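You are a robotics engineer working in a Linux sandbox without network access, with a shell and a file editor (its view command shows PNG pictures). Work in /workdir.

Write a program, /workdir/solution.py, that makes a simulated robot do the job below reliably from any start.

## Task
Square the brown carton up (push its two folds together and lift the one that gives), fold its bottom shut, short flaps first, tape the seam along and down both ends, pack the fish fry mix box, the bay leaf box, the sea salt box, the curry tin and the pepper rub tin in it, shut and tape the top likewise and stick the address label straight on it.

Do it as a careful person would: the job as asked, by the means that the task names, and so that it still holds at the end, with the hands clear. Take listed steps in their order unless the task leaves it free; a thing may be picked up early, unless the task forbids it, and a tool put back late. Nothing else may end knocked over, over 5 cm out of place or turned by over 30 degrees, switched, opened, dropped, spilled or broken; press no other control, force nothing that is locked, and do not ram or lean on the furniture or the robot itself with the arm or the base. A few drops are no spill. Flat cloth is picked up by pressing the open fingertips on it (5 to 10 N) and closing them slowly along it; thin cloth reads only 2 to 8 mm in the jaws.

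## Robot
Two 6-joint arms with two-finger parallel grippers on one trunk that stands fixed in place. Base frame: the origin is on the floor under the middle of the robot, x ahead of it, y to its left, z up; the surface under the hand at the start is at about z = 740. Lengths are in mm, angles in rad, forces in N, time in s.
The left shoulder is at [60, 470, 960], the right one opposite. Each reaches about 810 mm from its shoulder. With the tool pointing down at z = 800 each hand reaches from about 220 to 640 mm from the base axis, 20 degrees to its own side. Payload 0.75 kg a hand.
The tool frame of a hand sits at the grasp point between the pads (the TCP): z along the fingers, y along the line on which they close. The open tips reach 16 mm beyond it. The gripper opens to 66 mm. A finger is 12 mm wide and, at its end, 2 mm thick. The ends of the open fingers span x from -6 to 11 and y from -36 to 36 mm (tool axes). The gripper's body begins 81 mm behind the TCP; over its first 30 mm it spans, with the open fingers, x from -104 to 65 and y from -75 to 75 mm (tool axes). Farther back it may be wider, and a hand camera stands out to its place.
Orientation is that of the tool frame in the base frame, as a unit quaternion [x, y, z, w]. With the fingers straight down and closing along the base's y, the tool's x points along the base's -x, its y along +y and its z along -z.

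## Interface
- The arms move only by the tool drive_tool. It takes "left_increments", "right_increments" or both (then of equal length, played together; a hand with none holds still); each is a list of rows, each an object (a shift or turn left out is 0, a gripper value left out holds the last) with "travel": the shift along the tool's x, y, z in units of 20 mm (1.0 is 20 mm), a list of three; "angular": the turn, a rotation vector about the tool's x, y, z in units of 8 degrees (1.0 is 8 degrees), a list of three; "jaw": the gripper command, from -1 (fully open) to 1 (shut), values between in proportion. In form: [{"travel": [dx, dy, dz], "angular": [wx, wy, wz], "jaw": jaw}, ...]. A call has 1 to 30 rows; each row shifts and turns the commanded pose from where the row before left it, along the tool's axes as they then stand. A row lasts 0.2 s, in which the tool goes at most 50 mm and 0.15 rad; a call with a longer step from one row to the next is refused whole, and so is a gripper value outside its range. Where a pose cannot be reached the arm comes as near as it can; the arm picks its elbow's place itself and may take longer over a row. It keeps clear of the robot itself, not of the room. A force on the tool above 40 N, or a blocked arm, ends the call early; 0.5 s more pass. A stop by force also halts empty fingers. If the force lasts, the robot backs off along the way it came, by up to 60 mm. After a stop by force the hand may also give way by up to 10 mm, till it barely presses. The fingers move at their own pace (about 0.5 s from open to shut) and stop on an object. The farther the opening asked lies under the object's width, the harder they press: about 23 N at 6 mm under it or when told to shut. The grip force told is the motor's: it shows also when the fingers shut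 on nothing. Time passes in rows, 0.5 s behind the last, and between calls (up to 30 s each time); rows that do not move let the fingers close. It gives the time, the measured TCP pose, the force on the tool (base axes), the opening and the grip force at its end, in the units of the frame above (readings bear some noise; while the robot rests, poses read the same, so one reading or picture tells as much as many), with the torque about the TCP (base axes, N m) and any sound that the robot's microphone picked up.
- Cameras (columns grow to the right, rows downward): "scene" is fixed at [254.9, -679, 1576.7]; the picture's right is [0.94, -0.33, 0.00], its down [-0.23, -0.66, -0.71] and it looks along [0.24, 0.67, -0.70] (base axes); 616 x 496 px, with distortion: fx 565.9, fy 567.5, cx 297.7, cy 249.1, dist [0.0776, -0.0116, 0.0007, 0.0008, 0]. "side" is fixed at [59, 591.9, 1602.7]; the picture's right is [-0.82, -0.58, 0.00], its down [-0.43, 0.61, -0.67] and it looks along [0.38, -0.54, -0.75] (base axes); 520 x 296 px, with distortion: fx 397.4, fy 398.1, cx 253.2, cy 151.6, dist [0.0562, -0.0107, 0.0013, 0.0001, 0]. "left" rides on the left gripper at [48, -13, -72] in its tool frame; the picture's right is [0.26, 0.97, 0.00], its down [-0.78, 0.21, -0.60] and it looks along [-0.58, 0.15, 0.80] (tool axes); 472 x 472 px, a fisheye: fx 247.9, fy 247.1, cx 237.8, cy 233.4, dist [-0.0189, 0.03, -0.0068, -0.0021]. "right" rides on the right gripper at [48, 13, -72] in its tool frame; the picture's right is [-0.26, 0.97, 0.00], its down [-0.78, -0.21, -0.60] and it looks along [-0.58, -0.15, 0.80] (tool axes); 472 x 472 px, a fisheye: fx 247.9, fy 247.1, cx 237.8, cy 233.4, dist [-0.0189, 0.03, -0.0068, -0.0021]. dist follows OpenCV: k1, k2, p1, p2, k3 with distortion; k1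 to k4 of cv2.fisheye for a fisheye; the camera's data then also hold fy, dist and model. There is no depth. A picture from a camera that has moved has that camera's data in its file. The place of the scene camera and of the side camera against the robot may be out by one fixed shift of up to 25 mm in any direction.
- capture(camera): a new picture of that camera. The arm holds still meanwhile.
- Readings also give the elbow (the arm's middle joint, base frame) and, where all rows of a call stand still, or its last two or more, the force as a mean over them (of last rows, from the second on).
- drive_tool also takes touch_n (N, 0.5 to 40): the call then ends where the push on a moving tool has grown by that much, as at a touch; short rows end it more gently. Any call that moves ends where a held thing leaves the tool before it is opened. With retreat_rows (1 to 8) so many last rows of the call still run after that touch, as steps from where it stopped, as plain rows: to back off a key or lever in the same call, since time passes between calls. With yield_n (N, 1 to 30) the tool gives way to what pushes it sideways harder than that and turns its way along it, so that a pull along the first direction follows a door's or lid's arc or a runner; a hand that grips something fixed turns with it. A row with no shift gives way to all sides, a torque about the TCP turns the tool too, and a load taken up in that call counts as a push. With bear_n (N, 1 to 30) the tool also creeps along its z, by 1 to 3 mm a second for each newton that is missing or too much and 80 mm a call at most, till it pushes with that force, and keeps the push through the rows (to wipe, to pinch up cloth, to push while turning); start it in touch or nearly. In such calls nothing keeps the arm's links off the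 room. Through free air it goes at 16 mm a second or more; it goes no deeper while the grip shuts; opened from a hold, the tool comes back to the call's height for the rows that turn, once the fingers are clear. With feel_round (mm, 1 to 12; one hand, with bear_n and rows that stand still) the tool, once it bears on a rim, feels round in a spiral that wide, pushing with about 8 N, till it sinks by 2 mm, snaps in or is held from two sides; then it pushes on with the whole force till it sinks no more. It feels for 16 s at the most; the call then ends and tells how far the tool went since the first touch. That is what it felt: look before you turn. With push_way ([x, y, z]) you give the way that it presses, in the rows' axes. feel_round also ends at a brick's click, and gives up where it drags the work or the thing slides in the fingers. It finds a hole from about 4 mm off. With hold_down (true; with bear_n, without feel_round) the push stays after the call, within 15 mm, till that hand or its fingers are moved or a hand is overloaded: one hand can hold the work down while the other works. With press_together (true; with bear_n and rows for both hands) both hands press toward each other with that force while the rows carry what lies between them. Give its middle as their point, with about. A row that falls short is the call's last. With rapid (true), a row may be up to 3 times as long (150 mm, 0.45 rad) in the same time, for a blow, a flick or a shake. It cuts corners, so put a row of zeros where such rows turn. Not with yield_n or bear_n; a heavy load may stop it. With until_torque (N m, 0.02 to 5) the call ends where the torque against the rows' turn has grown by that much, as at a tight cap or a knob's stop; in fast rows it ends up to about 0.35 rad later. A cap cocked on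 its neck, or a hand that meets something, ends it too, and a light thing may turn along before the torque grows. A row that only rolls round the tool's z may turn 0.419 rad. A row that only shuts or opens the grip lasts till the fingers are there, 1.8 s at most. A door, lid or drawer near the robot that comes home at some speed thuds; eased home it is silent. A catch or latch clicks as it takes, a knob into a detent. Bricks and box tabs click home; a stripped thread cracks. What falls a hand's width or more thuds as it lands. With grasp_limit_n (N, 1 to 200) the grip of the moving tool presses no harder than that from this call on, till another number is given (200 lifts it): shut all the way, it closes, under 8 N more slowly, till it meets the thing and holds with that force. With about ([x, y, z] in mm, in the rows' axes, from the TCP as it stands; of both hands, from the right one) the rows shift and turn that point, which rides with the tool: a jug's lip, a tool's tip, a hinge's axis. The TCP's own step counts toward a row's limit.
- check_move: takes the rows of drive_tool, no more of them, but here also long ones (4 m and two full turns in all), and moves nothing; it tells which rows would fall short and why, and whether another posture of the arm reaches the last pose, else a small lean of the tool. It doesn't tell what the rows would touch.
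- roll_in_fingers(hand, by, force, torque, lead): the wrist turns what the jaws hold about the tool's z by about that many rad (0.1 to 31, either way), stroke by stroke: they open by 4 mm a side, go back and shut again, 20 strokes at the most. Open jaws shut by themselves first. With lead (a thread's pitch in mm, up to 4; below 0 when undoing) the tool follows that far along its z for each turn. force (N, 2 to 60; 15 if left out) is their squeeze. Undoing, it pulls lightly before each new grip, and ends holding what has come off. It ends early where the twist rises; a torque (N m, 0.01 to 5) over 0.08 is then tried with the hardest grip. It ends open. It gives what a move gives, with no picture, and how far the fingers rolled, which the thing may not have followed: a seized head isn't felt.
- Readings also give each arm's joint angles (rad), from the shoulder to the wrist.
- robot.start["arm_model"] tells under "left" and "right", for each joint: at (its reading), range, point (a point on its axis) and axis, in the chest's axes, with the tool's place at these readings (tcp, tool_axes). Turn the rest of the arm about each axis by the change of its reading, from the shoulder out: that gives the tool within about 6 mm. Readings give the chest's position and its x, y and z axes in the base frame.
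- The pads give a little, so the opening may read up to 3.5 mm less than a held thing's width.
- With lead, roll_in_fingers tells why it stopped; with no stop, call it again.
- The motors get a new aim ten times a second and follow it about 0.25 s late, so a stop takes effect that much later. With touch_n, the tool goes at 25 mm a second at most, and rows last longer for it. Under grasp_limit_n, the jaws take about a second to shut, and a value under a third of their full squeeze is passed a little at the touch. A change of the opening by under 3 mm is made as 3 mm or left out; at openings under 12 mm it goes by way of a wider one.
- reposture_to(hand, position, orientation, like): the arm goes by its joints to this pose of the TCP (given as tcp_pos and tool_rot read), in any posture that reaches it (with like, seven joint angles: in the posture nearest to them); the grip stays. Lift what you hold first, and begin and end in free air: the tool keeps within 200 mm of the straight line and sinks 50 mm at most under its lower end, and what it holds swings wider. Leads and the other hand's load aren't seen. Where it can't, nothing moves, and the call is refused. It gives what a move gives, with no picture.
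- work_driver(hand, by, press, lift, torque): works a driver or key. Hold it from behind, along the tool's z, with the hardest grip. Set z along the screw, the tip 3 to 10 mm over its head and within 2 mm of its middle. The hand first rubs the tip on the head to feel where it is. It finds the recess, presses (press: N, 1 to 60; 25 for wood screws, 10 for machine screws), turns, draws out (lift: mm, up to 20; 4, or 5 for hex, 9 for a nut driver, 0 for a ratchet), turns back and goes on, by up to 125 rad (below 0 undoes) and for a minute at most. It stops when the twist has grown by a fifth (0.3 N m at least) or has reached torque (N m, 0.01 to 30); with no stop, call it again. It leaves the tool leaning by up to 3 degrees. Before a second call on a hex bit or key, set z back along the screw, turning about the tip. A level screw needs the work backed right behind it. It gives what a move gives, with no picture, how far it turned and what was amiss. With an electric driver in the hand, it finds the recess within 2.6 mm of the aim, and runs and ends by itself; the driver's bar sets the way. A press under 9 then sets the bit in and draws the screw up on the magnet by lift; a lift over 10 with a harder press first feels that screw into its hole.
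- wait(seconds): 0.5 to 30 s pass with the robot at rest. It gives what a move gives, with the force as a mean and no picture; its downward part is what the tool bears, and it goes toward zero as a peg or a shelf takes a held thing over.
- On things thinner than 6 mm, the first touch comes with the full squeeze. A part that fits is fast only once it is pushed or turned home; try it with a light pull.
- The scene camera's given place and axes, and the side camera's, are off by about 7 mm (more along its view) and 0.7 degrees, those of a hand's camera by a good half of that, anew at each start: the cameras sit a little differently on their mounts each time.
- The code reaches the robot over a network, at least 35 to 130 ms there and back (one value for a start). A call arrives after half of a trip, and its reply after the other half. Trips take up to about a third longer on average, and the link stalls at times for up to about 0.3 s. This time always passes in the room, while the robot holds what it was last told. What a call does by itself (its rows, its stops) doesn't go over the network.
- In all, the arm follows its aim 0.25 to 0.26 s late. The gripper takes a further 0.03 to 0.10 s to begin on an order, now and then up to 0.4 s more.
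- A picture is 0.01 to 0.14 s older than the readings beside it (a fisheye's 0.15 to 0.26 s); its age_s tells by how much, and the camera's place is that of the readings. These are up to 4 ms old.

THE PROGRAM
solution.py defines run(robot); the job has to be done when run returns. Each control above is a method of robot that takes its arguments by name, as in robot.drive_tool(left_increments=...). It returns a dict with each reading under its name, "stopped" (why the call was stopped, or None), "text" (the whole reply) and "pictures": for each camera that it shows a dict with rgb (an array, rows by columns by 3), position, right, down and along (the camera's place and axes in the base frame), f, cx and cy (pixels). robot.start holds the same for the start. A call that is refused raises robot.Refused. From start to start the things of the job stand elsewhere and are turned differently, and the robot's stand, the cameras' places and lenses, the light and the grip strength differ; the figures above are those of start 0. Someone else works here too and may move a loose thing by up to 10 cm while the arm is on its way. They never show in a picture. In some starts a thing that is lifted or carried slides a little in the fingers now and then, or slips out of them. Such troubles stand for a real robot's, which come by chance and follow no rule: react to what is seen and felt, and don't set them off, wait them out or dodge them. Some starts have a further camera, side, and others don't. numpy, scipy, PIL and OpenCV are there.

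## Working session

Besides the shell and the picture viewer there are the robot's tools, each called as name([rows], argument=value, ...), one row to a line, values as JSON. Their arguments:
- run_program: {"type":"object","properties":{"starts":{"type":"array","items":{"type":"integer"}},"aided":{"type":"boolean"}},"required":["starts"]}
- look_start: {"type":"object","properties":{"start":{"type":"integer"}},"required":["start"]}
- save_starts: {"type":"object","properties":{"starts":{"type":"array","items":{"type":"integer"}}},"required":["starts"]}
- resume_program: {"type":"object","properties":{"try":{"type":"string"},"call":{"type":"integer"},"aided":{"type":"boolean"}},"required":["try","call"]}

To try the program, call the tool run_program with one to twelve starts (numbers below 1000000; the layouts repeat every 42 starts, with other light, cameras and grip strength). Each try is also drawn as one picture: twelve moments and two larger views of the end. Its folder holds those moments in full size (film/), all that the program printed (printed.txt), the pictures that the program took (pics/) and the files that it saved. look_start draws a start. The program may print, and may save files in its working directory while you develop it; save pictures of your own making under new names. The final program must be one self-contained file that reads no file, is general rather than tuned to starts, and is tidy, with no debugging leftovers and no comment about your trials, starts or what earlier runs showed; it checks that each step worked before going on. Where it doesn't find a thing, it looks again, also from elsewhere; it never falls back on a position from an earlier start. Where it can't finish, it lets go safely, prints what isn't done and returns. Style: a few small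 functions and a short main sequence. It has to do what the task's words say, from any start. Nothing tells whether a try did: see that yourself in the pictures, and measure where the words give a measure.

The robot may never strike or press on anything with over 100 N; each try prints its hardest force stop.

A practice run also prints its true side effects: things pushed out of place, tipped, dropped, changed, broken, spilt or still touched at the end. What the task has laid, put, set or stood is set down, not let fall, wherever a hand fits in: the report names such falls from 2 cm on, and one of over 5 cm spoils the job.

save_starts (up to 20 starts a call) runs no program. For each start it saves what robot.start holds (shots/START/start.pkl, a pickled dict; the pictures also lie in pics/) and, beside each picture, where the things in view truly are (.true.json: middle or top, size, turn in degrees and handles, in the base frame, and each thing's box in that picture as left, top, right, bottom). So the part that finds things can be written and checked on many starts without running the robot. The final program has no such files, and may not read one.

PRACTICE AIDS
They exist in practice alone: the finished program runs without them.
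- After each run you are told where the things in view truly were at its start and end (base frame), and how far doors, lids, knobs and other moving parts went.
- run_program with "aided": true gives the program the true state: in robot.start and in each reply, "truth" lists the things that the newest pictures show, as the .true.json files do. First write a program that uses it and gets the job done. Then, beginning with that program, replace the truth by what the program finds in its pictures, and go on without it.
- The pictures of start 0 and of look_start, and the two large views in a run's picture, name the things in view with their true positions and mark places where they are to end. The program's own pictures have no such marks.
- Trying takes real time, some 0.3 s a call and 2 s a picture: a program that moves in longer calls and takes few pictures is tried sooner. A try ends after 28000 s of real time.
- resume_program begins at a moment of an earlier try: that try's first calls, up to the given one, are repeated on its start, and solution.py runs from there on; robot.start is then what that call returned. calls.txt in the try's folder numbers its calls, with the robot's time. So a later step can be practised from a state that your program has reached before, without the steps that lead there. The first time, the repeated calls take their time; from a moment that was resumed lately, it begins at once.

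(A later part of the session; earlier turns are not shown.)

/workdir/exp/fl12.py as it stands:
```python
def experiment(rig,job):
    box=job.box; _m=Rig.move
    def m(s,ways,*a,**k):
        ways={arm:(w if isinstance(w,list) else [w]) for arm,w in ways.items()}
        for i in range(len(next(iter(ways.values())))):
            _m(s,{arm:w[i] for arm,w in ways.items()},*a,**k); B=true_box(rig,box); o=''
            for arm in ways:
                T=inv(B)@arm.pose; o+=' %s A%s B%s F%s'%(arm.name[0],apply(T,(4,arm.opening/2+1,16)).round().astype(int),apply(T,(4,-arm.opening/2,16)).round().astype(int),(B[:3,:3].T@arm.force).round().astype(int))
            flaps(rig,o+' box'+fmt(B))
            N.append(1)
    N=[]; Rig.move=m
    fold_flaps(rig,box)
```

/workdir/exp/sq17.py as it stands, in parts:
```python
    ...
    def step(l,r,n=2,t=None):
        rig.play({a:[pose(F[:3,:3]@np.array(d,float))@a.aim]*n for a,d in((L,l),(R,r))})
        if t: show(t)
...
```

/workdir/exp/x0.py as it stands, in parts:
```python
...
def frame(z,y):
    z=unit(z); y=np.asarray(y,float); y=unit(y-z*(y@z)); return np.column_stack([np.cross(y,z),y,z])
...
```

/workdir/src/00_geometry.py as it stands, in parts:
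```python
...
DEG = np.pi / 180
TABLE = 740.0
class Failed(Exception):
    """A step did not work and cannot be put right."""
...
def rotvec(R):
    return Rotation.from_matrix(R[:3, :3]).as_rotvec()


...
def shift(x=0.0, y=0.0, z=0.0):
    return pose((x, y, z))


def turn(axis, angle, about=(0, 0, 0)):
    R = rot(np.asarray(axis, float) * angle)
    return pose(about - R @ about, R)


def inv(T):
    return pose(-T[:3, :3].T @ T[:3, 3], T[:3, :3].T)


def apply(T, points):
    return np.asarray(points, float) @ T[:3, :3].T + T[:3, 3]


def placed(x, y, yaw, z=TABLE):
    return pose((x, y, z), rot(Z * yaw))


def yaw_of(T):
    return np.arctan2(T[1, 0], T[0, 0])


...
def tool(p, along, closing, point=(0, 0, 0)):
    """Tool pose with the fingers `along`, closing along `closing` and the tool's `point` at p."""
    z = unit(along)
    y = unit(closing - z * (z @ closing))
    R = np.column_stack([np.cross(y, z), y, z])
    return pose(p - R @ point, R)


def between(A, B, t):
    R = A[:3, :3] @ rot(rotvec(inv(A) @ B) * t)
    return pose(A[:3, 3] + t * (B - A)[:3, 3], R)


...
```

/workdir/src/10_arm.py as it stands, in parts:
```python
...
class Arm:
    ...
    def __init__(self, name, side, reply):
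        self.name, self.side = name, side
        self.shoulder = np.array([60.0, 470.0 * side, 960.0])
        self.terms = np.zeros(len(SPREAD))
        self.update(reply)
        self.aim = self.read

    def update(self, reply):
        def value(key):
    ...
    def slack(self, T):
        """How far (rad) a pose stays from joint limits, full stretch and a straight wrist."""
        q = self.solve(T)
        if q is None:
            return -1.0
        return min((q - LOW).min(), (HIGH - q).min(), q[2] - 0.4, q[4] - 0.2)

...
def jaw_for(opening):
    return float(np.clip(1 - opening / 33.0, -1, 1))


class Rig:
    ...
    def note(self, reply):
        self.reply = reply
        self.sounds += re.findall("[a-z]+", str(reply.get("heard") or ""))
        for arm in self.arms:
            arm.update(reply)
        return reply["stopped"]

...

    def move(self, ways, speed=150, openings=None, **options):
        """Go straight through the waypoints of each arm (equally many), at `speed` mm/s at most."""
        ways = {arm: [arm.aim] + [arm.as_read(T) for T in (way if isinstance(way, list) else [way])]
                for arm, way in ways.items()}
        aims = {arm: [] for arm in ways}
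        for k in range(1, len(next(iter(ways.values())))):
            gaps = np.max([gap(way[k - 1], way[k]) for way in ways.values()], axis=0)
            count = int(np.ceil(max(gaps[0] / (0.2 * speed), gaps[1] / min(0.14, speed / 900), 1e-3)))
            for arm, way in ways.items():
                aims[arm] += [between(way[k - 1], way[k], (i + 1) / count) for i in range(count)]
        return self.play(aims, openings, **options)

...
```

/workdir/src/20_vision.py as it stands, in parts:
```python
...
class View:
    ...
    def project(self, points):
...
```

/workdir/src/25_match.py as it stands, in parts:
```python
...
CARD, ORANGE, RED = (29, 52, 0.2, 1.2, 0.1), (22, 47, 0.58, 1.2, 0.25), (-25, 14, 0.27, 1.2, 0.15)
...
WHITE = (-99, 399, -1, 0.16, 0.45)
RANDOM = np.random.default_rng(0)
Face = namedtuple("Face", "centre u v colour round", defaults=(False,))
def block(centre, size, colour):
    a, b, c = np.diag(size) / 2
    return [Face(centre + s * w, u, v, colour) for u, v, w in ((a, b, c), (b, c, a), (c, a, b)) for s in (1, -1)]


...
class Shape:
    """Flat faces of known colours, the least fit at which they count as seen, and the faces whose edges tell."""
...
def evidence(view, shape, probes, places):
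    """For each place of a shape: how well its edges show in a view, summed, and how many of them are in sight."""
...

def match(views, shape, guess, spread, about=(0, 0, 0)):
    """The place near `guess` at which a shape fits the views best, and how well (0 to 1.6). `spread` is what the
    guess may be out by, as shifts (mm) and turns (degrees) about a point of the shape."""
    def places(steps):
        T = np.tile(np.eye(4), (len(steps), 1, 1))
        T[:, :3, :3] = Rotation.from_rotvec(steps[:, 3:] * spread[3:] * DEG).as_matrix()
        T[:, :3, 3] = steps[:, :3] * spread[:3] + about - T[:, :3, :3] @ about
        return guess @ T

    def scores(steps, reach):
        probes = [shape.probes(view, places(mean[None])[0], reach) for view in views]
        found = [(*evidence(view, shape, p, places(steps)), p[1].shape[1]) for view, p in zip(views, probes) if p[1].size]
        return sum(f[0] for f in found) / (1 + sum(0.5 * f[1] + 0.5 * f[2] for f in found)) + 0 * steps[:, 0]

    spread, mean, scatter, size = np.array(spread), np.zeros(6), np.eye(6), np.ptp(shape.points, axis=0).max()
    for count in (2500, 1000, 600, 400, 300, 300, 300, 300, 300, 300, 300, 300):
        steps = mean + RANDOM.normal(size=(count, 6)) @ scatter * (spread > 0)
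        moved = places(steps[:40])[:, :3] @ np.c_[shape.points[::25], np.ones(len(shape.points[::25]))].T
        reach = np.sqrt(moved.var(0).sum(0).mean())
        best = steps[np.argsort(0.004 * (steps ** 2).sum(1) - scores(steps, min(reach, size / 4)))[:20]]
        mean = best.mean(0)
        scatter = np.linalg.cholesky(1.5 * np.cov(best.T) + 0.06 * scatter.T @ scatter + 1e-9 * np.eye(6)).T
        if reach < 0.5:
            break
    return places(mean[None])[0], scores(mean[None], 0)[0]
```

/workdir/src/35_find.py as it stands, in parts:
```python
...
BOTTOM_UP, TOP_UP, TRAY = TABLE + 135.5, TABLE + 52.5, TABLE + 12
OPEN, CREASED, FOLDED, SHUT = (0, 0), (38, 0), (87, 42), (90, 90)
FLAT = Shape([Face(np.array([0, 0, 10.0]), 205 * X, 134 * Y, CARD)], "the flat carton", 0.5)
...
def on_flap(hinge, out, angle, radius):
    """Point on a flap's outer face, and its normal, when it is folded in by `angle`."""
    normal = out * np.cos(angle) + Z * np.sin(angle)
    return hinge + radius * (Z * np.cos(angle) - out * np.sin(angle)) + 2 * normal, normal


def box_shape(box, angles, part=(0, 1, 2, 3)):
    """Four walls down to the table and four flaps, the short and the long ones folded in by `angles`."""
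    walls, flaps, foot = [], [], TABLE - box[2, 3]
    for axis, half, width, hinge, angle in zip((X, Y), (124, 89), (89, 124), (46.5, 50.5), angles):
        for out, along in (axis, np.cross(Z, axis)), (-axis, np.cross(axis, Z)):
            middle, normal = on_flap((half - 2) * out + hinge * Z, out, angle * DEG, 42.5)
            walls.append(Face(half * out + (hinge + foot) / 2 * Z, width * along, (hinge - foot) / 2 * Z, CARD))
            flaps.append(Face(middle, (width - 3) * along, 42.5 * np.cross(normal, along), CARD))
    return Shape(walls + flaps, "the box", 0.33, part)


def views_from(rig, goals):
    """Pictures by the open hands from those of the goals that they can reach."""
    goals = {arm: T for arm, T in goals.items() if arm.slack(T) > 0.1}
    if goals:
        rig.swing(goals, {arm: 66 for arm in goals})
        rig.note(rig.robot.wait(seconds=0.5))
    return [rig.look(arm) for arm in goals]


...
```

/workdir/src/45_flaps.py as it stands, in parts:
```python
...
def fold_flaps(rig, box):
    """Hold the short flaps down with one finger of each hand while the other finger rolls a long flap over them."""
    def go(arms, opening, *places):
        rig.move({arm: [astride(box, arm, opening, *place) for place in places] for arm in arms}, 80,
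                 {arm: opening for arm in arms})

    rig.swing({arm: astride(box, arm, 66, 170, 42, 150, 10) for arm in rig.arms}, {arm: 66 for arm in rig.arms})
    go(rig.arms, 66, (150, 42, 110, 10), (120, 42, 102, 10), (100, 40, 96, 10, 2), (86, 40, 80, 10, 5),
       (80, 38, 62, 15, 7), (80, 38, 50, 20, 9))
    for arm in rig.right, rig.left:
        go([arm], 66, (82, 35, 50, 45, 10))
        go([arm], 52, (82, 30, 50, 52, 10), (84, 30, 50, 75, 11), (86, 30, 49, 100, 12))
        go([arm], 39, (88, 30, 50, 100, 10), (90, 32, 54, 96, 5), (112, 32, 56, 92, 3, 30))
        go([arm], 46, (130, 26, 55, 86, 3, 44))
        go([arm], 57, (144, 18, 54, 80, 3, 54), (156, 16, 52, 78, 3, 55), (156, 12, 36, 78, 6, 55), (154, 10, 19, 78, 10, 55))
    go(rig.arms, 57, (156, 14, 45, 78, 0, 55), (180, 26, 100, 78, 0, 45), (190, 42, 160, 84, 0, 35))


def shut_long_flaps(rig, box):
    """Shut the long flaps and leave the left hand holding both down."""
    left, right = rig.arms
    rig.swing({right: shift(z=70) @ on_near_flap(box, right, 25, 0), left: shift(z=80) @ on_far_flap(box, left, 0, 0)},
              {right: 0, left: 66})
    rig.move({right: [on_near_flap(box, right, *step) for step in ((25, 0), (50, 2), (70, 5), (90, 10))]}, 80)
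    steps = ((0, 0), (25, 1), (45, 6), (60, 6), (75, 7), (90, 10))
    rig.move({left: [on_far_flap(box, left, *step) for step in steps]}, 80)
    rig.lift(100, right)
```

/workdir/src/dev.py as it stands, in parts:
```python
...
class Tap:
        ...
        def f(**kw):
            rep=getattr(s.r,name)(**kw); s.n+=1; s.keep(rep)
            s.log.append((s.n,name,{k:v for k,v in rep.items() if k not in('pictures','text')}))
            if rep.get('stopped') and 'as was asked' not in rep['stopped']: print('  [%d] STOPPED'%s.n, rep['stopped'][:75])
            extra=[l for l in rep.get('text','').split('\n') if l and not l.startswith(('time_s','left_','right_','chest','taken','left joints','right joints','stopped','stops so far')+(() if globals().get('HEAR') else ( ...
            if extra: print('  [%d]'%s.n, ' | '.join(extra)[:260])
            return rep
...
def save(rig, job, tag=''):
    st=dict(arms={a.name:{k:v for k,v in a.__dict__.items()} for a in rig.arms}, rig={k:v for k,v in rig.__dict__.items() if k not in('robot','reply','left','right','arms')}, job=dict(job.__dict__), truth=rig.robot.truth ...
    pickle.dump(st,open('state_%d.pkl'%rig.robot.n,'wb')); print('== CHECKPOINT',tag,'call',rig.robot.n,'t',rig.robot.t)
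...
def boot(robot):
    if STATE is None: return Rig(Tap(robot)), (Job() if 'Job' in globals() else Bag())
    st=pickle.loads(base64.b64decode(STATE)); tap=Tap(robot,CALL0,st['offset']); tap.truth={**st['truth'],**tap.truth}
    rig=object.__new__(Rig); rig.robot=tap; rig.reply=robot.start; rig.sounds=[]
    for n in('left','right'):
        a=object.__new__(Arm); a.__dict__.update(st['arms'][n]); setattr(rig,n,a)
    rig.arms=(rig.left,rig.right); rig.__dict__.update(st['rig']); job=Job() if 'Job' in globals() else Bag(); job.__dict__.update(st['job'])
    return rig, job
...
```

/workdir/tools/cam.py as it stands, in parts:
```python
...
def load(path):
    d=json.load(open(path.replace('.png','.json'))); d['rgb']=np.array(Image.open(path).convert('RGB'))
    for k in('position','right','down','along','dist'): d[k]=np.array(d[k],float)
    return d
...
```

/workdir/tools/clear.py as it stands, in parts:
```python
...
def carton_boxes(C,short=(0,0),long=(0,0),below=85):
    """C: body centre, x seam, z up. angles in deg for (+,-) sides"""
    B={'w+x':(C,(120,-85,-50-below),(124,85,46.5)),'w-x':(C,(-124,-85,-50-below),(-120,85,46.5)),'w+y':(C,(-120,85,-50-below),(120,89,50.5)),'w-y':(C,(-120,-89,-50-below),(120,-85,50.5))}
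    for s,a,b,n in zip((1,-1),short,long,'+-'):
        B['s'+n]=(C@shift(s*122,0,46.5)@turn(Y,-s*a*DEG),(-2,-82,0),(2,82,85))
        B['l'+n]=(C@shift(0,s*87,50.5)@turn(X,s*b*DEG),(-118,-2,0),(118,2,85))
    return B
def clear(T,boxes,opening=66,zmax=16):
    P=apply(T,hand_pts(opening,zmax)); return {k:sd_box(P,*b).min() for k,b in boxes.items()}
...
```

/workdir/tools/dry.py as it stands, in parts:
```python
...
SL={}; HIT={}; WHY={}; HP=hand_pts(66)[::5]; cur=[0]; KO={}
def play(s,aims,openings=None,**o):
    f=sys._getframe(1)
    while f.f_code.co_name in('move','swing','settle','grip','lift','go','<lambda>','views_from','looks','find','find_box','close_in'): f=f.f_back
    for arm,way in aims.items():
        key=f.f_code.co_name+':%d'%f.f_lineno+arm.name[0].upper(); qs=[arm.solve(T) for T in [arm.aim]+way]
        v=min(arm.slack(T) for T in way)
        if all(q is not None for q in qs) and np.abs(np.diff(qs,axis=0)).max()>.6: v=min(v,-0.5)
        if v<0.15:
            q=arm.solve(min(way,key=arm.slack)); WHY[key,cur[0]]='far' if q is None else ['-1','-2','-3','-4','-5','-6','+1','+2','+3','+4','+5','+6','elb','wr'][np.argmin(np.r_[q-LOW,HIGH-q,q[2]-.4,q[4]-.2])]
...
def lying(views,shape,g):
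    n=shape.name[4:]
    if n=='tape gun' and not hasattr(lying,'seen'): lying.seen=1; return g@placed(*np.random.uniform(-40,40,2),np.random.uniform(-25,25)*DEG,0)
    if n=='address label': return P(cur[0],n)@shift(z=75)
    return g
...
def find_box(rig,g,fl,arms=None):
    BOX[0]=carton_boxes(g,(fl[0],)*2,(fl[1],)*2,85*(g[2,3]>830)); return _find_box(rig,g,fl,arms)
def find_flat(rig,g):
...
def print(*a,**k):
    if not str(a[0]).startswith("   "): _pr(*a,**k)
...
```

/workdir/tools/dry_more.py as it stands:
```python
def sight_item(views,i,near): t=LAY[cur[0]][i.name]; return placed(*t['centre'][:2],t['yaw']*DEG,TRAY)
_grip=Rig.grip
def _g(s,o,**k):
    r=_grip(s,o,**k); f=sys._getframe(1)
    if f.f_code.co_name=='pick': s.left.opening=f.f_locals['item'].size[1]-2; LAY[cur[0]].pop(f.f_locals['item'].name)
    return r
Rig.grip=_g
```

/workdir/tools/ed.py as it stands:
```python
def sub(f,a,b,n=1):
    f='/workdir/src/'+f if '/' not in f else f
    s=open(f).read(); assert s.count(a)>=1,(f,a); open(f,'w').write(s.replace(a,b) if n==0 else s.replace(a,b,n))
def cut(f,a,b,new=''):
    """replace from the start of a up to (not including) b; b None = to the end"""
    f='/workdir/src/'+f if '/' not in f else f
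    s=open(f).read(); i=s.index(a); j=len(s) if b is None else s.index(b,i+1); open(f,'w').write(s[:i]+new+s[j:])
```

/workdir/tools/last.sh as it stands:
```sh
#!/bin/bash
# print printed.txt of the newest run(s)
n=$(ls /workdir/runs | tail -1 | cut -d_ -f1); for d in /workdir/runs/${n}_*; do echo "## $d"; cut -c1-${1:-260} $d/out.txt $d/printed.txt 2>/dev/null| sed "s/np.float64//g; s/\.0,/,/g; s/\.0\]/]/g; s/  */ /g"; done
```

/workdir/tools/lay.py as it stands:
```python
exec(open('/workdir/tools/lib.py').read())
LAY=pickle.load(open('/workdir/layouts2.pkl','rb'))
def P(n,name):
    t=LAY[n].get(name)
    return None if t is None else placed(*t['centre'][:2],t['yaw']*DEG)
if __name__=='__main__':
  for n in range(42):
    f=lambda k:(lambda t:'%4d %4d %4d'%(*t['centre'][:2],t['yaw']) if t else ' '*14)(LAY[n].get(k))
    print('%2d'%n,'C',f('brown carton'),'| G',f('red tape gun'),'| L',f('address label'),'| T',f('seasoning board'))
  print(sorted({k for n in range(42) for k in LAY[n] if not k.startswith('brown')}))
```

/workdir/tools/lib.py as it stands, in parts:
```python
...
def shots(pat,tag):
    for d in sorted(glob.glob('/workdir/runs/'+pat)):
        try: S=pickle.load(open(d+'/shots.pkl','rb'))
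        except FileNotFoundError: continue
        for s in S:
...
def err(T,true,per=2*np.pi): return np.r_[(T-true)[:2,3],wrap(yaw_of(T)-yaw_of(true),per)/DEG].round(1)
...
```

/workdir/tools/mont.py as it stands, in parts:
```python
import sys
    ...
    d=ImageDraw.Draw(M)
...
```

```bash
cd /workdir; cat > /tmp/e.py <<'E'
exec(open('/workdir/tools/ed.py').read())
cut('10_arm.py','    def play(','    def move(','''    def send(self, aims, openings, options):
        rows = {}
        for arm, way in aims.items():
            steps = [inv(A) @ B for A, B in zip([arm.aim] + way, way)]
            rows[arm.name + "_increments"] = part = [
                {"travel": list(step[:3, 3] / 20), "angular": list(rotvec(step) / (8 * DEG))} for step in steps]
            arm.aim, arm.shut = way[-1], openings[arm] == 0 if arm in openings else arm.shut
            if arm in openings:
                part[0]["jaw"] = jaw_for(openings[arm])
        return self.note(self.robot.drive_tool(**rows, **options))

    def play(self, aims, openings=None, **options):
        """Send one commanded pose per row for each arm in `aims`. Returns whether a touch ended it.
        It goes on where card has only slipped out from between open fingers."""
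        while all(aims.values()):
            stopped, done = self.send({arm: way[:30] for arm, way in aims.items()}, openings or {}, options), 30
            told = {arm: arm.aim for arm in self.arms}
            if stopped or "out of reach" in self.reply["text"]:
                for arm in self.arms if stopped else aims:
                    arm.aim = arm.read
                if stopped and "as was asked" in stopped:
                    return True
                if not stopped or "left the tool" not in stopped or getattr(self, re.search("left|right", stopped)[0]).shut:
                    raise Failed(stopped or "a pose is out of reach")
                done = int(re.search(r"\\d+", stopped)[0])
                told.update({arm: way[done - 1] for arm, way in aims.items()})
                self.play({arm: [between(arm.aim, T, t) for t in (0.5, 1)] for arm, T in told.items()})
            aims = {arm: way[done:] for arm, way in aims.items()}
        return False

''')
sub('10_arm.py','''        self.aim = self.read

    def update''','''        self.aim, self.shut = self.read, False

    def update''')
cut('45_flaps.py','        go([arm], 66, (82, 35, 50, 45, 10))','def shut_long','''        go([arm], 66, (82, 35, 50, 45, 10), (84, 33, 50, 75, 11))
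        go([arm], 46, (84, 31, 50, 80, 11), (86, 31, 49, 102, 12), (88, 33, 53, 102, 6), (112, 33, 54, 96, 4, 32),
           (126, 28, 54, 88, 3, 46))
        go([arm], 60, (142, 18, 54, 80, 3, 55), (156, 16, 52, 78, 3, 55), (156, 12, 36, 78, 6, 55), (154, 10, 18, 78, 10, 55))
    go(rig.arms, 60, (156, 14, 45, 78, 0, 55), (180, 26, 100, 78, 0, 45), (190, 42, 160, 84, 0, 35))


''')
sub('dev.py',"a.__dict__.update(st['arms'][n]);","a.shut=False; a.__dict__.update(st['arms'][n]);")
E
python3 /tmp/e.py; python3 tools/dry.py 12 21 | grep fold;  python3 tools/build.py exp/fl12.py 088_start103 92
```

```text
prefold:50L 2 {12: '0.14 wr', 21: '0.14 wr'} keep-out 0 {}
fold_flaps:67R 2 {12: '0.13 +6', 21: '0.14 +6'} keep-out 0 {}
fold_flaps:67L 2 {12: '0.14 wr', 21: '0.14 wr'} keep-out 0 {}
```

resume_program(try="088_start103", call=92, aided=true)

```text
start 103: the program ran to its end; ended at 197 s after 32 calls; force stops 0; side effects: parcel gun was pushed out of place; picture: runs/092_start103/film.png
truly, at the start (base frame, mm): brown carton middle [343.0, 149.0, 742.0], turned -67.0 degrees; fish fry mix box middle [622.0, 418.0, 772.0], turned -88.0 degrees; brown carton inside top [302.0, 131.0, 828.0], turned -67.0 degrees; bay leaf box middle [523.0, 469.0, 767.0], turned -88.0 degrees; sea salt box middle [426.0, 368.0, 769.0], turned -88.0 degrees; curry tin middle [521.0, 364.0, 772.0], turned -91.0 degrees; pepper rub tin middle [428.0, 473.0, 772.0], turned -91.0 degrees; address label middle [651.0, -309.0, 815.0], turned -94.0 degrees; brown carton back bottom flap middle [324.0, -44.0, 752.0], turned to 0.0 degrees (shut 90.0, open 0.0); brown carton right bottom flap middle [342.0, -75.0, 745.0], turned to -0.0 degrees (shut 90.0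, open 0.0); brown carton front bottom flap middle [257.0, 112.0, 742.0], turned to 0.0 degrees (shut 90.0, open 0.0); brown carton back wall middle [411.0, -7.0, 752.0], turned to 178.0 degrees (shut 90.0, open 0.0); brown carton left bottom flap middle [247.0, 146.0, 749.0], turned to 0.0 degrees (shut 90.0, open 0.0); brown carton left wall middle [330.0, 181.0, 749.0], turned to 2.0 degrees (shut 90.0, open 0.0); brown carton back top flap middle [497.0, 30.0, 752.0], turned to 0.0 degrees (shut 90.0, open 0.0); brown carton front top flap middle [430.0, 186.0, 742.0], turned to 0.0 degrees (shut 90.0, open 0.0)
truly, at the end (base frame, mm): brown carton middle [331.0, -116.0, 876.0], turned -82.0 degrees; fish fry mix box middle [622.0, 418.0, 772.0], turned -88.0 degrees; brown carton inside top [417.0, -104.0, 921.0], turned -82.0 degrees; bay leaf box middle [523.0, 469.0, 767.0], turned -88.0 degrees; sea salt box middle [426.0, 368.0, 769.0], turned -88.0 degrees; curry tin middle [521.0, 364.0, 772.0], turned -91.0 degrees; pepper rub tin middle [428.0, 473.0, 772.0], turned -91.0 degrees; address label middle [651.0, -309.0, 815.0], turned -94.0 degrees; brown carton left bottom flap middle [405.0, -26.0, 925.0], turned to 87.3 degrees (shut 90.0, open 0.0); brown carton right bottom flap middle [428.0, -181.0, 925.0], turned to 87.3 degrees (shut 90.0, open 0.0); brown carton left wall middle [399.0, 17.0, 876.0], turned to 89.9 degrees (shut 90.0, open 0.0); brown carton back bottom flap middle [472.0, -95.0, 957.0], turned to 46.6 degrees (shut 90.0, open 0.0); brown carton right wall middle [435.0, -224.0, 876.0], turned to 89.9 degrees (shut 90.0, open 0.0); brown carton front bottom flap middle [364.0, -111.0, 955.0], turned to 49.9 degrees (shut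 90.0, open 0.0); brown carton back wall middle [503.0, -91.0, 876.0], turned to 90.1 degrees (shut 90.0, open 0.0); brown carton left top flap middle [399.0, 17.0, 787.0], turned to 0.0 degrees (shut 90.0, open 0.0)
truly, parts that move: brown carton back bottom flap turns from 90 (shut) to 0 (open) degrees: 0 at the start, -0.8 to 90.3 on the way, 46.6 at the end; brown carton right bottom flap turns from 90 (shut) to 0 (open) degrees: -0 at the start, -0 to 90.4 on the way, 87.3 at the end; brown carton front bottom flap turns from 90 (shut) to 0 (open) degrees: 0 at the start, -1.1 to 90.3 on the way, 49.9 at the end; brown carton back wall turns from 90 (shut) to 0 (open) degrees: 178 at the start, 90 to 178 on the way, 90.1 at the end; brown carton left bottom flap turns from 90 (shut) to 0 (open) degrees: 0 at the start, 0 to 90.5 on the way, 87.3 at the end; brown carton left wall turns from 90 (shut) to 0 (open) degrees: 2 at the start, 2 to 90 on the way, 89.9 at the end; brown carton back top flap turns from 90 (shut) to 0 (open) degrees: 0 at the start, 0 to 0 on the way, 0 at the end; brown carton front top flap turns from 90 (shut) to 0 (open) degrees: 0 at the start, 0 to 0 on the way, 0 at the end
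```

```bash
cd /workdir; tools/last.sh 200 | sed 's/C \[.*\] -[0-9.]* 90//' | tail -n +8
```

```text
100 r A[-82 35 55] B[-61 83 96] F[-2 -1 14] box(412 -113 94)  FBF=9 LBF=89 LW=88 RBF=86
101 r A[-83 37 51] B[-57 55 109] F[-2 2 15] box(412 -113 94)  FBF=33 LBF=89 LW=88 RBF=89
102 r A[-80 42 50] B[-61 50 91] F[-1 6 16] box(412 -113 94)  FBF=46 LBF=89 LW=88 RBF=90
103 r A[-80 41 49] B[-62 33 90] F[ 0 6 17] box(412 -113 94)  FBF=58 LBF=89 LW=88 RBF=90
104 r A[-80 42 50] B[-61 32 91] F[ 3 -5 1] box(412 -113 94)  FBF=57 LBF=89 LW=88 RBF=90
105 r A[-99 49 51] B[-74 43 91] F[3 0 1] box(411 -115 94)  FBF=52 LBF=89 LW=89 RBF=87
106 r A[-117 44 51] B[-83 44 84] F[1 4 0] box(412 -115 94)  FBF=56 LBF=89 LW=89 RBF=87
107 r A[-133 43 48] B[-83 50 84] F[-1 5 1] box(416 -115 96)  FBF=52 LBF=89 LW=88 RBF=86
108 r A[-142 39 49] B[-92 49 85] F[ 3 -3 2] box(416 -115 96)  FBF=52 LBF=89 LW=88 RBF=86
109 r A[-143 34 38] B[-93 45 74] F[ 2 1 11] box(416 -115 96)  FBF=64 LBF=89 LW=88 RBF=87
110 r A[-143 29 16] B[-93 39 52] F[ 1 -1 12] box(416 -115 96)  FBF=90 LBF=90 LW=88 RBF=90
111 l A[ 87 -38 59] B[ 67 -86 99] F[ 1 -4 26] box(418 -115 96)  BBF=5 FBF=90 LBF=90 LW=88 RBF=90
112 l A[ 88 -31 55] B[ 63 -49 112] F[-1 -2 25] box(420 -116 95)  BBF=35 FBF=90 LBF=90 LW=88 RBF=90
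113 l A[ 87 -32 54] B[ 69 -40 94] F[-6 -6 22] box(419 -116 95)  BBF=51 FBF=90 LBF=90 LW=88 RBF=90
114 l A[ 87 -29 53] B[ 70 -21 92] F[-5 -5 24] box(419 -116 95)  BBF=62 FBF=90 LBF=90 LW=88 RBF=90
115 l A[ 88 -29 53] B[ 70 -19 94] F[-8 -6 11] box(418 -116 95)  BBF=62 FBF=90 LBF=90 LW=88 RBF=90
116 l A[105 -25 53] B[ 81 -20 92] F[-4 -1 6] box(416 -112 96)  BBF=62 FBF=90 LBF=90 LW=90 RBF=90
117 l A[132 -33 49] B[ 98 -33 81] F[6 4 3] box(416 -112 96)  BBF=65 FBF=90 LBF=90 LW=90 RBF=90
118 l A[151 -25 48] B[100 -34 83] F[5 2 2] box(415 -112 96)  BBF=64 FBF=90 LBF=90 LW=90 RBF=90
119 l A[157 -19 43] B[106 -29 77] F[-11 -9 2] box(415 -112 96)  BBF=70 FBF=90 LBF=90 LW=90 RBF=90
120 l A[160 -14 26] B[109 -25 60] F[-7 -5 7] box(415 -112 96)  BBF=85 FBF=90 LBF=90 LW=90 RBF=90
121 l A[160 -15 20] B[109 -25 55] F[ 5 0 21] box(416 -112 96)  BBF=90 FBF=90 LBF=90 LW=90 RBF=90
122 l A[161 -15 34] B[110 -26 67] F[-1 0 -2] r A[-150 37 40] B[-100 46 74] F[ 2 0 -3] box(414 -112 96)  BBF=79 FBF=64 LBF=89 LW=90 RBF=89
123 l A[174 -43 88] B[130 -51 129] F[-9 -8 0] r A[-178 51 98] B[-135 59 141] F[ 1 -4 -2] box(411 -106 99)  BBF=47 FBF=50 LBF=87 LW=90 RBF=87
124 l A[183 -56 144] B[146 -60 193] F[-1 0 -4] r A[-188 69 155] B[-152 71 205] F[ 1 0 -5] box(411 -106 99)  BBF=47 FBF=50 LBF=87 LW=90 RBF=87
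== CHECKPOINT end call 124 t 197.4
min slack {}
```

```bash
cd /workdir; cat > /tmp/e.py <<'E'
exec(open('/workdir/tools/ed.py').read())
sub('25_match.py','''def match(views''','''def fit_of(views, shape, places, reach=0.0):
    """How well a shape fits the views at each of some places that lie close together (0 to 1.6)."""
    probes = [shape.probes(view, places[0], reach) for view in views]
    found = [(*evidence(view, shape, p, places), p[1].shape[1]) for view, p in zip(views, probes) if p[1].size]
    return sum(f[0] for f in found) / (1 + sum(0.5 * f[1] + 0.5 * f[2] for f in found)) + np.zeros(len(places))


def match(views''')
cut('25_match.py','    def scores(steps, reach):','    spread, mean,')
sub('25_match.py','''        moved = places(steps[:40])''','''        steps[0] = mean
        moved = places(steps[:40])''')
sub('25_match.py','scores(steps, min(reach, size / 4))','fit_of(views, shape, places(steps), min(reach, size / 4))')
sub('25_match.py','scores(mean[None], 0)[0]','fit_of(views, shape, places(mean[None]))[0]')
sub('25_match.py','and how well (0 to 1.6). `spread`','and how well. `spread`')
cut('35_find.py','def box_shape','def views_from','''def box_shape(box, angles, part=(0, 1, 2, 3)):
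    """Four walls down to the table and their flaps (left, right, near, far), folded in by `angles`."""
    walls, flaps, foot = [], [], TABLE - box[2, 3]
    for out, angle in zip((X, -X, Y, -Y), angles):
        along, (half, width, hinge) = np.cross(Z, out), (124, 89, 46.5) if out[0] else (89, 124, 50.5)
        middle, normal = on_flap((half - 2) * out + hinge * Z, out, angle * DEG, 42.5)
        walls.append(Face(half * out + (hinge + foot) / 2 * Z, width * along, (hinge - foot) / 2 * Z, CARD))
        flaps.append(Face(middle, (width - 3) * along, 42.5 * np.cross(normal, along), CARD))
    return Shape(walls + flaps, "the box", 0.33, part)


''')
sub('35_find.py','OPEN, CREASED, FOLDED, SHUT = (0, 0), (38, 0), (87, 42), (90, 90)','OPEN, CREASED, FOLDED, SHUT = (0, 0, 0, 0), (38, 38, 0, 0), (87, 87, 48, 48), (90, 90, 90, 90)')
sub('/workdir/tools/dry.py','carton_boxes(g,(fl[0],)*2,(fl[1],)*2,','carton_boxes(g,fl[:2],fl[2:],')
E
python3 /tmp/e.py; cat > /tmp/p.py <<'E'
import os; os.environ['OMP_NUM_THREADS']=os.environ['OPENBLAS_NUM_THREADS']='1'
exec(open('/workdir/tools/lib.py').read())
import time
def flap_angles(views, box, angles, reach):
    angles = list(angles); near=np.array([box]+[box@shift(*d) for d in np.vstack([np.eye(3),-np.eye(3)])*3])
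    for k in 2, 3, 0, 1:
        def fit(angle):
            return fit_of(views, box_shape(box, angles[:k] + [angle] + angles[k+1:], [4 + k]), near, reach).max()
        angles[k] = max(range(-6, 91, 6), key=fit)
    return angles
def truth_angles(s):
    T=s['truth']; B=s['found']; up='bottom' if B[2,3]>830 else 'top'; A=[None]*4
    for k,t in T.items():
        if k.endswith(up+' flap'):
            p=apply(inv(B),t['pivot']); A[(0 if p[0]>0 else 1) if k.split()[2] in('left','right') else (2 if p[1]>0 else 3)]=round(t['now'])
    return A
def one(s):
    A=truth_angles(s); g=min((OPEN,CREASED,FOLDED,SHUT),key=lambda h:sum(abs(a-b) for a,b in zip(A,h) if a is not None)); t=time.time()
    return s['run'],len(s['views']),A,flap_angles(s['views'],s['found'],g,3),flap_angles(s['views'],s['found'],g,6),round(time.time()-t,1)
S=[s for s in shots('088*','box') if s['found'] is not None and s['n']<225]
for r in map(one,S): print(*r)
E
python3 /tmp/p.py
```

```text
088/103:85 2 [0, 0, 0, 0] [0, 0, 0, 0] [0, 6, 0, 0] 1.1
088/103:92 2 [41, 36, 0, 0] [42, 36, 12, 0] [54, 36, 12, 0] 1.1
088/110:90 2 [0, 0, 0, 0] [0, 6, 0, 0] [0, 6, 0, 0] 0.9
088/110:97 2 [37, 39, 0, 0] [-6, 36, 0, 0] [-6, 36, 0, 0] 0.9
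088/110:113 2 [89, 89, 52, 46] [84, 84, 54, 90] [84, 84, 60, 90] 1.1
088/110:122 2 [87, 87, 50, 45] [30, 90, 54, 54] [30, 84, 54, 0] 0.9
088/110:129 1 [90, 90, 90, 90] [84, 12, 84, 90] [42, 12, 84, 90] 0.7
088/110:201 2 [90, 90, 90, 90] [84, 90, 90, 90] [84, 78, 84, 84] 1.1
088/110:211 2 [-1, 0, 0, 0] [0, 0, 0, 6] [0, 6, 18, 6] 1.2
088/110:220 2 [-1, 0, 0, 0] [6, 0, 0, 0] [6, 0, 0, 0] 1.1
088/113:88 2 [5, 0, 0, -2] [-6, 0, 0, 0] [6, 0, -6, 0] 1.1
088/113:95 2 [37, 40, 0, -1] [0, 42, 0, 0] [0, 42, 0, 0] 1.1
088/113:111 2 [87, 87, 50, 46] [84, 84, 54, 48] [0, 60, 6, 48] 1.1
088/113:120 2 [87, 87, 49, 46] [84, 90, 54, 48] [36, 12, 48, 48] 1.1
088/113:127 1 [90, 90, 90, 90] [84, 12, 84, 90] [42, 12, 90, 90] 0.6
088/113:192 2 [90, 90, 90, 90] [84, 90, 84, 90] [42, 90, 90, 84] 1.1
088/113:202 2 [0, -1, 0, 0] [0, 0, 0, 0] [0, 0, 0, 0] 1.1
088/113:211 2 [0, -1, 0, 0] [0, 0, 0, 0] [0, 0, 0, 0] 1.1
```

```bash
cd /workdir; cat > /tmp/p2.py <<'E'
exec(open('/tmp/p.py').read().split('def one')[0])
H=dict(O=OPEN,C=CREASED,F=FOLDED,S=SHUT,Fn=(87,87,15,48),Ff=(87,87,48,15),Sn=(90,90,50,90),Sf=(90,90,90,50))
for s in shots('088*','box'):
    if s['found'] is None or s['n']>225: continue
    B=s['found']; t=time.time(); near=B@np.array([np.eye(4)]+[shift(*RANDOM.normal(size=3)*(3,3,1))@turn(Z,RANDOM.normal()*1.2*DEG) for _ in range(60)])
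    q={k:fit_of(s['views'],box_shape(B,h,range(4,8)),near,2).max() for k,h in H.items()}
    print(s['run'],len(s['views']),truth_angles(s),' '.join('%s %.2f'%kv for kv in sorted(q.items(),key=lambda t:-t[1])[:4]),round(time.time()-t,1))
E
python3 /tmp/p2.py
```

```text
088/103:85 2 [0, 0, 0, 0] O 0.61 C 0.39 S 0.21 Ff 0.21 0.1
088/103:92 2 [41, 36, 0, 0] C 0.40 O 0.39 S 0.28 Sf 0.27 0.1
088/110:90 2 [0, 0, 0, 0] O 0.55 C 0.38 S 0.22 Fn 0.20 0.2
088/110:97 2 [37, 39, 0, 0] C 0.48 O 0.44 S 0.27 Sn 0.27 0.2
088/110:113 2 [89, 89, 52, 46] Sn 0.66 Sf 0.65 F 0.64 S 0.64 0.2
088/110:122 2 [87, 87, 50, 45] Sn 0.57 S 0.56 Sf 0.56 F 0.55 0.1
088/110:129 1 [90, 90, 90, 90] S 0.79 Sn 0.60 Sf 0.41 C 0.38 0.1
088/110:201 2 [90, 90, 90, 90] S 0.76 Sn 0.56 Sf 0.47 F 0.34 0.1
088/110:211 2 [-1, 0, 0, 0] O 0.53 C 0.39 Ff 0.20 Fn 0.20 0.1
088/110:220 2 [-1, 0, 0, 0] O 0.51 C 0.33 S 0.17 Fn 0.16 0.1
088/113:88 2 [5, 0, 0, -2] O 0.57 C 0.41 Fn 0.21 Ff 0.20 0.1
088/113:95 2 [37, 40, 0, -1] C 0.51 O 0.49 F 0.28 Fn 0.28 0.1
088/113:111 2 [87, 87, 50, 46] Sn 0.65 F 0.65 Sf 0.64 S 0.55 0.1
088/113:120 2 [87, 87, 49, 46] Sn 0.56 S 0.55 Sf 0.55 F 0.54 0.1
088/113:127 1 [90, 90, 90, 90] S 0.74 Sn 0.54 Sf 0.52 C 0.40 0.1
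088/113:192 2 [90, 90, 90, 90] S 0.62 Sn 0.47 Sf 0.45 F 0.41 0.1
088/113:202 2 [0, -1, 0, 0] O 0.65 C 0.43 Fn 0.24 S 0.24 0.1
088/113:211 2 [0, -1, 0, 0] O 0.59 C 0.42 S 0.21 Fn 0.21 0.1
```

```bash
cd /workdir; cat exp/vi1.py; python3 - <<'E'
exec(open('/workdir/tools/lay.py').read().split("if __name__")[0])
print(LAY[0]['address label'])
import pickle,glob
for d in sorted(glob.glob('runs/084*')):
    S=pickle.load(open(d+'/shots.pkl','rb')); print(d,[(s['tag'],s['n'],len(s['views'])) for s in S if 'lab' in s['tag']])
E
```

```text
def experiment(rig,job):
    steps(rig,job,0,0); print('gun',fmt(job.gun),fmt(true_place(rig,'red tape gun')))
    V=[]
    for x,y in((380,330),(500,300)):
        V+=views_from(rig,{rig.left:gaze(np.array([x,y,1150.0]),(1.5*x-110,y,TRAY),np.pi,0.25)})
    V.append(rig.look('scene')); rig.robot.now=rig.robot.truth; keep(rig,'items',V)
    for item,slot in zip(ITEMS,SLOTS):
        T=picking_pose(rig.left,item,true_item(rig,item),item_grip(item,slot))
        keep(rig,'item',views_from(rig,{rig.left:T@shift(z=-90)}),name=item.name)
        rig.lift(80,rig.left)
    t=rig.robot.truth.get('address label'); c=np.array(t['centre']) if t else job.flat[:3,3]+(244,-300,75); R=rig.right
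    keep(rig,'label0',next(looks(rig,job.flat[:3,3]+(244,-300,75),[R])))
    for eye in((-150,0,120),(-40,0,200),(-90,-130,50),(-170,0,25)):
        keep(rig,'label',views_from(rig,{R:gaze(c+eye,c-(30,0,0),0 if eye[2]<100 else np.pi,.2)}))
    rig.lift(150,R)
    keep(rig,'sheet',views_from(rig,{R:gaze(np.array([480,-130,1000.]),(680,-130,830),0,.2)}))
{'name': 'address label', 'centre': [654.0, -401.0, 815.0], 'size': [76.0, 114.0, 0.0], 'yaw': -87.0, 'tilt': 0, 'foot_top_z': [814.0, 816.0]}
runs/084_start43 [('label0', 73, 1), ('label', 76, 1), ('label', 76, 0), ('label', 79, 1), ('label', 79, 0)]
runs/084_start47 []
runs/084_start54 [('label0', 74, 1), ('label', 77, 1), ('label', 77, 0), ('label', 80, 1)]
runs/084_start61 [('label0', 74, 1), ('label', 77, 1), ('label', 77, 0), ('label', 80, 1)]
runs/084_start63 [('label0', 73, 1), ('label', 76, 1), ('label', 79, 1), ('label', 82, 1), ('label', 82, 0)]
runs/084_start70 [('label0', 75, 1), ('label', 78, 1), ('label', 78, 0), ('label', 81, 1)]
```

```bash
cd /workdir; cat > /tmp/p.py <<'E'
exec(open('/workdir/tools/lib.py').read())
ims=[]
S=[s for s in shots('084*','label') if s['views']]; S0=[s for s in shots('084*','label0') if s['views']]
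for s in S0[:4]+[S[i] for i in (0,2,4,6)]+[S[i] for i in (1,3,7,8)]:
    v=s['views'][0]; t=s['truth'].get('address label'); c=v.project(np.array(t['centre'])) if t else v.centre
    h=int(110*250/np.linalg.norm(v.T[:3,3]-t['centre'])) if t else 230
    ims.append(cv2.resize(cv2.getRectSubPix(v.rgb,(2*h,2*h),tuple(map(float,c))),(330,330),interpolation=cv2.INTER_CUBIC))
Image.fromarray(np.vstack([np.hstack(ims[k:k+4]) for k in (0,4,8)])).save('/tmp/a.png')
E
python3 /tmp/p.py
```

```text
(no output)
```

View /tmp/a.png

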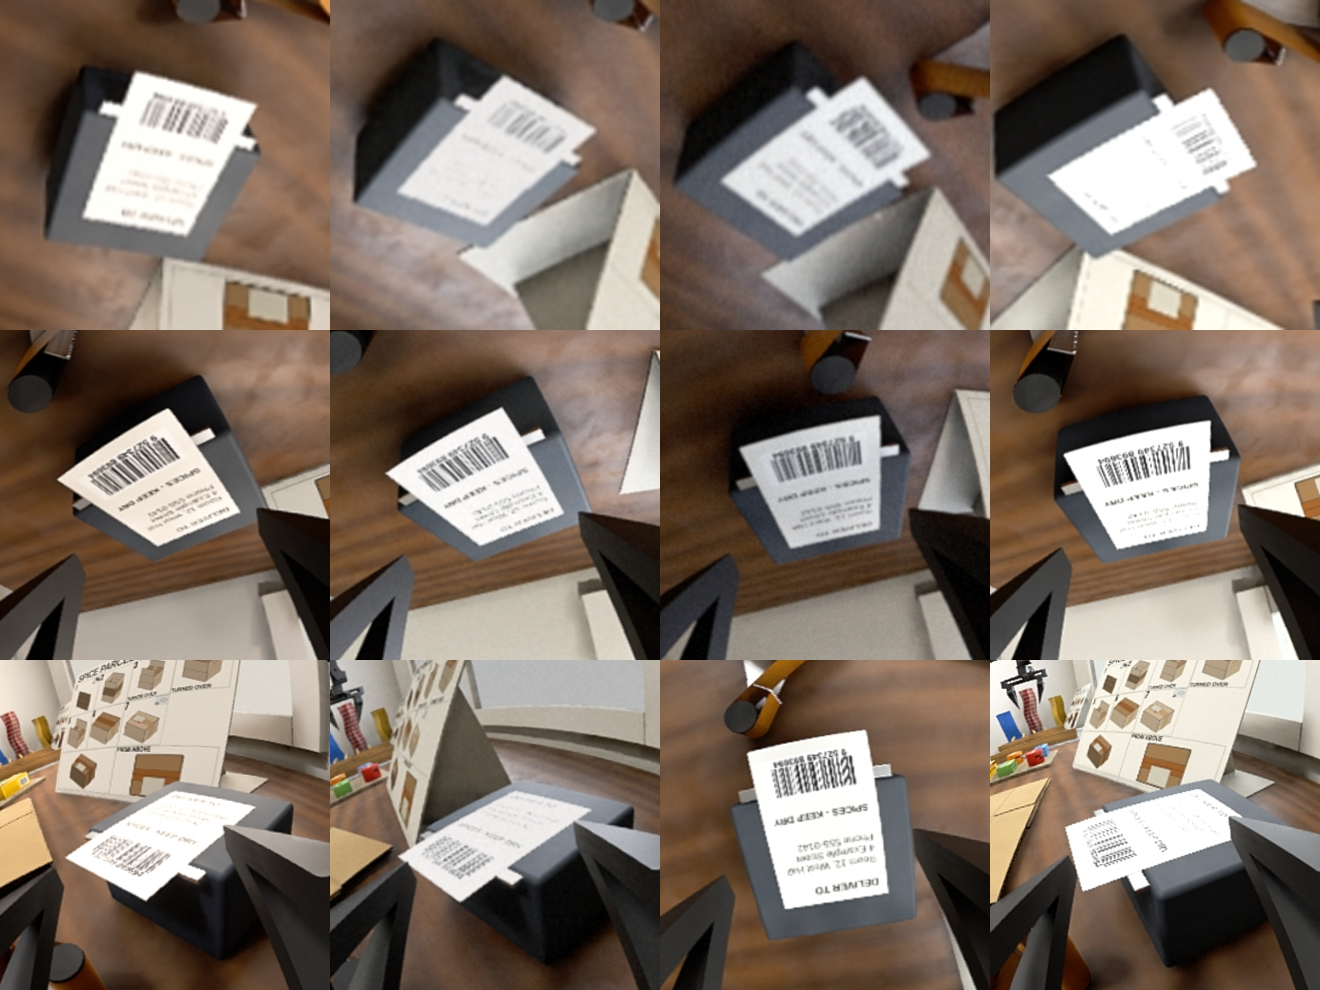

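```bash
cd /workdir; cat > /tmp/p.py <<'E'
exec(open('/workdir/tools/lay.py').read().split("if __name__")[0])
D=np.array([np.r_[P(n,'address label')[:2,3]-P(n,'brown carton')[:2,3],P(n,'address label')[:2,3]-P(n,'red tape gun')[:2,3],yaw_of(P(n,'address label'))/DEG,P(n,'address label')[:2,3]] for n in range(42) if P(n,'address label') is not None and P(n,'red tape gun') is not None and P(n,'brown carton') is not None])
print(len(D),D.mean(0),D.min(0),D.max(0),D.std(0))
DARK=(-99,399,-1,0.45,0.0)
for name,LABEL in dict(a=Shape([Face(75*Z,38*X,57*Y,WHITE)],'l',.5), b=Shape([Face(75*Z,38*X,57*Y,WHITE)]+block((0,26,37),(120,118,73),DARK),'l',.5,[0]),c=Shape([Face(75*Z,38*X,57*Y,WHITE)]+block((0,26,37),(120,118,73),DARK),'l',.5)).items():
  print(name)
  for tag in('label0','label'):
    out=[]
    for s in shots('084*',tag):
        t=s['truth'].get('address label')
        if not s['views'] or not t or s['views'][0].T[2,3]<900: continue
        T=placed(*t['centre'][:2],t['yaw']*DEG); R=[]
        for k in range(3):
            g=T@placed(*RANDOM.uniform(-1,1,2)*(70 if tag=='label0' else 8),RANDOM.uniform(-1,1)*(30 if tag=='label0' else 4)*DEG,0); F=lying(s['views'],LABEL,g)
            R.append(None if F is None else (err(F,T),round(float(fit_of(s['views'],LABEL,F[None])[0]),2)))
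        out.append('%d:%s'%(sum(r is not None and abs(r[0]).max()<12 for r in R),R[0] and '%s %s'%(R[0][0].round().astype(int),R[0][1]))+''.join(' BAD%s'%r[1] for r in R if r is not None and abs(r[0]).max()>=12))
    print('  ',' | '.join(out))
E
python3 /tmp/p.py
```

```text
1 [ 221. -418.  243.  -54. -115.  702. -354.] [ 221. -418.  243.  -54. -115.  702. -354.] [ 221. -418.  243.  -54. -115.  702. -354.] [0. 0. 0. 0. 0. 0. 0.]
a
   3:[-2 -3 -2] 1.13 | 3:[-4 -5 -1] 0.93 | 3:[ 0 -1 -1] 1.05 | 3:[0 2 0] 0.84 | 3:[ 1 -1  0] 0.8
   3:[-1 -2 -1] 1.4 | 3:[-3 -4 -1] 1.19 | 3:[-2 -6  0] 0.69 | 3:[1 0 0] 1.52 | 3:[ 1 -5  0] 0.83 | 3:[-1 -2  0] 0.98 | 3:[ 0 -2  1] 0.62 | 3:[ 5 -3  0] 1.0
b
   3:[-1 -2 -1] 0.86 | 3:[-3 -5 -1] 0.79 | 3:[-1  0 -1] 0.94 | 3:[0 2 0] 0.81 | 3:[2 0 0] 0.73
   3:[-1 -2 -1] 1.0 | 3:[-2 -4 -1] 0.88 | 3:[-2 -6  0] 0.62 | 3:[1 0 0] 1.05 | 3:[ 2 -3  0] 0.51 | 3:[-1 -2  0] 0.93 | 3:[ 0 -2  0] 0.6 | 3:[ 5 -2  0] 0.76
c
   3:[-1 -1 -2] 0.66 | 3:[ 5 -1  1] 0.53 | 2:[-2  0 -1] 0.58 | 3:[1 4 2] 0.54 | 3:[6 2 1] 0.52
   3:[ 0 -1  0] 0.8 | 3:[-3 -4  0] 0.72 | 0:None | 3:[0 1 0] 0.77 | 3:[12 -4  0] 0.89 | 3:[-1 -2  0] 0.77 | 2:[ 8 -1  0] 0.48 | 0:[14 -1  0] 0.68 BAD0.68 BAD0.68 BAD0.71
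```

```bash
cd /workdir; cat > /tmp/p.py <<'E'
exec(open('/workdir/tools/lay.py').read().split("if __name__")[0]); exec(open('/workdir/tools/clear.py').read())
N=[n for n in range(42) if P(n,'address label') is not None and P(n,'brown carton') is not None]
D=np.array([np.r_[P(n,'address label')[:2,3]-P(n,'brown carton')[:2,3],yaw_of(P(n,'address label'))/DEG] for n in N])
print(len(D),D.mean(0),D.min(0),D.max(0),D.std(0))
def pinching(frame,tip,pitch,roll): return frame@tool(np.array(tip,float),(0,np.cos(pitch*DEG),-np.sin(pitch*DEG)),roll*Z,(4,0,16))
for pitch in(30,38,45):
  for roll in(1,-1):
    s=[min(AR.slack(pinching(P(n,'address label'),t,pitch,roll)) for t in((0,-45,75),(0,-115,145),(0,-170,130))) for n in N]; print(pitch,roll,np.sort(s)[:6].round(2),np.median(s).round(2))
    for az in(143,-37,100,70):
        o=[]
        for x in(365,400):
            for half in(1,-1):
                F=placed(x,-100,(az-90)*DEG,845)@shift(half*43); o.append(min(AR.slack(pinching(F,t,pitch,roll)) for t in((0,-45,5),(0,0,120),(0,-90,10))))
        print('    box',az,np.round(o,2))
E
python3 /tmp/p.py
```

```text
41 [ 261.61 -396.05  -87.76] [ 202. -458. -117.] [ 345. -331.  -56.] [38.25 29.6  11.45]
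30 1 [-0.08 -0.06 -0.02 -0.02 -0.01  0.07] 0.23
    box 143 [-0.08  0.35 -1.    0.22]
    box -37 [0.44 0.16 0.41 0.11]
    box 100 [0.64 0.8  0.56 0.75]
    box 70 [0.36 0.18 0.4  0.24]
30 -1 [-0.06 -0.06 -0.06 -0.02  0.02  0.07] 0.23
    box 143 [ 0.02  0.37 -1.    0.25]
    box -37 [0.42 0.11 0.4  0.06]
    box 100 [0.25 0.36 0.21 0.33]
    box 70 [0.3  0.17 0.24 0.22]
38 1 [-0.12 -0.11 -0.11 -0.09 -0.08 -0.06] 0.04
    box 143 [ 0.07  0.43 -1.    0.3 ]
    box -37 [0.41 0.21 0.35 0.13]
    box 100 [0.69 0.69 0.61 0.74]
    box 70 [0.33 0.14 0.38 0.21]
38 -1 [-0.13 -0.11 -0.1  -0.08 -0.07 -0.06] 0.05
    box 143 [ 0.12  0.44 -1.    0.33]
    box -37 [0.49 0.2  0.47 0.14]
    box 100 [0.08 0.15 0.05 0.14]
    box 70 [-0.04  0.07 -0.02  0.04]
45 1 [-0.17 -0.17 -0.16 -0.14 -0.14 -0.14] -0.07
    box 143 [ 0.16  0.49 -1.    0.37]
    box -37 [0.35 0.17 0.29 0.09]
    box 100 [0.72 0.62 0.64 0.67]
    box 70 [0.26 0.13 0.3  0.17]
45 -1 [-0.19 -0.18 -0.16 -0.14 -0.12 -0.12] -0.02
    box 143 [ 0.2   0.4  -1.    0.38]
    box -37 [0.55 0.26 0.53 0.21]
    box 100 [-0.08 -0.04 -0.08 -0.03]
    box 70 [0.25 0.12 0.28 0.15]
```

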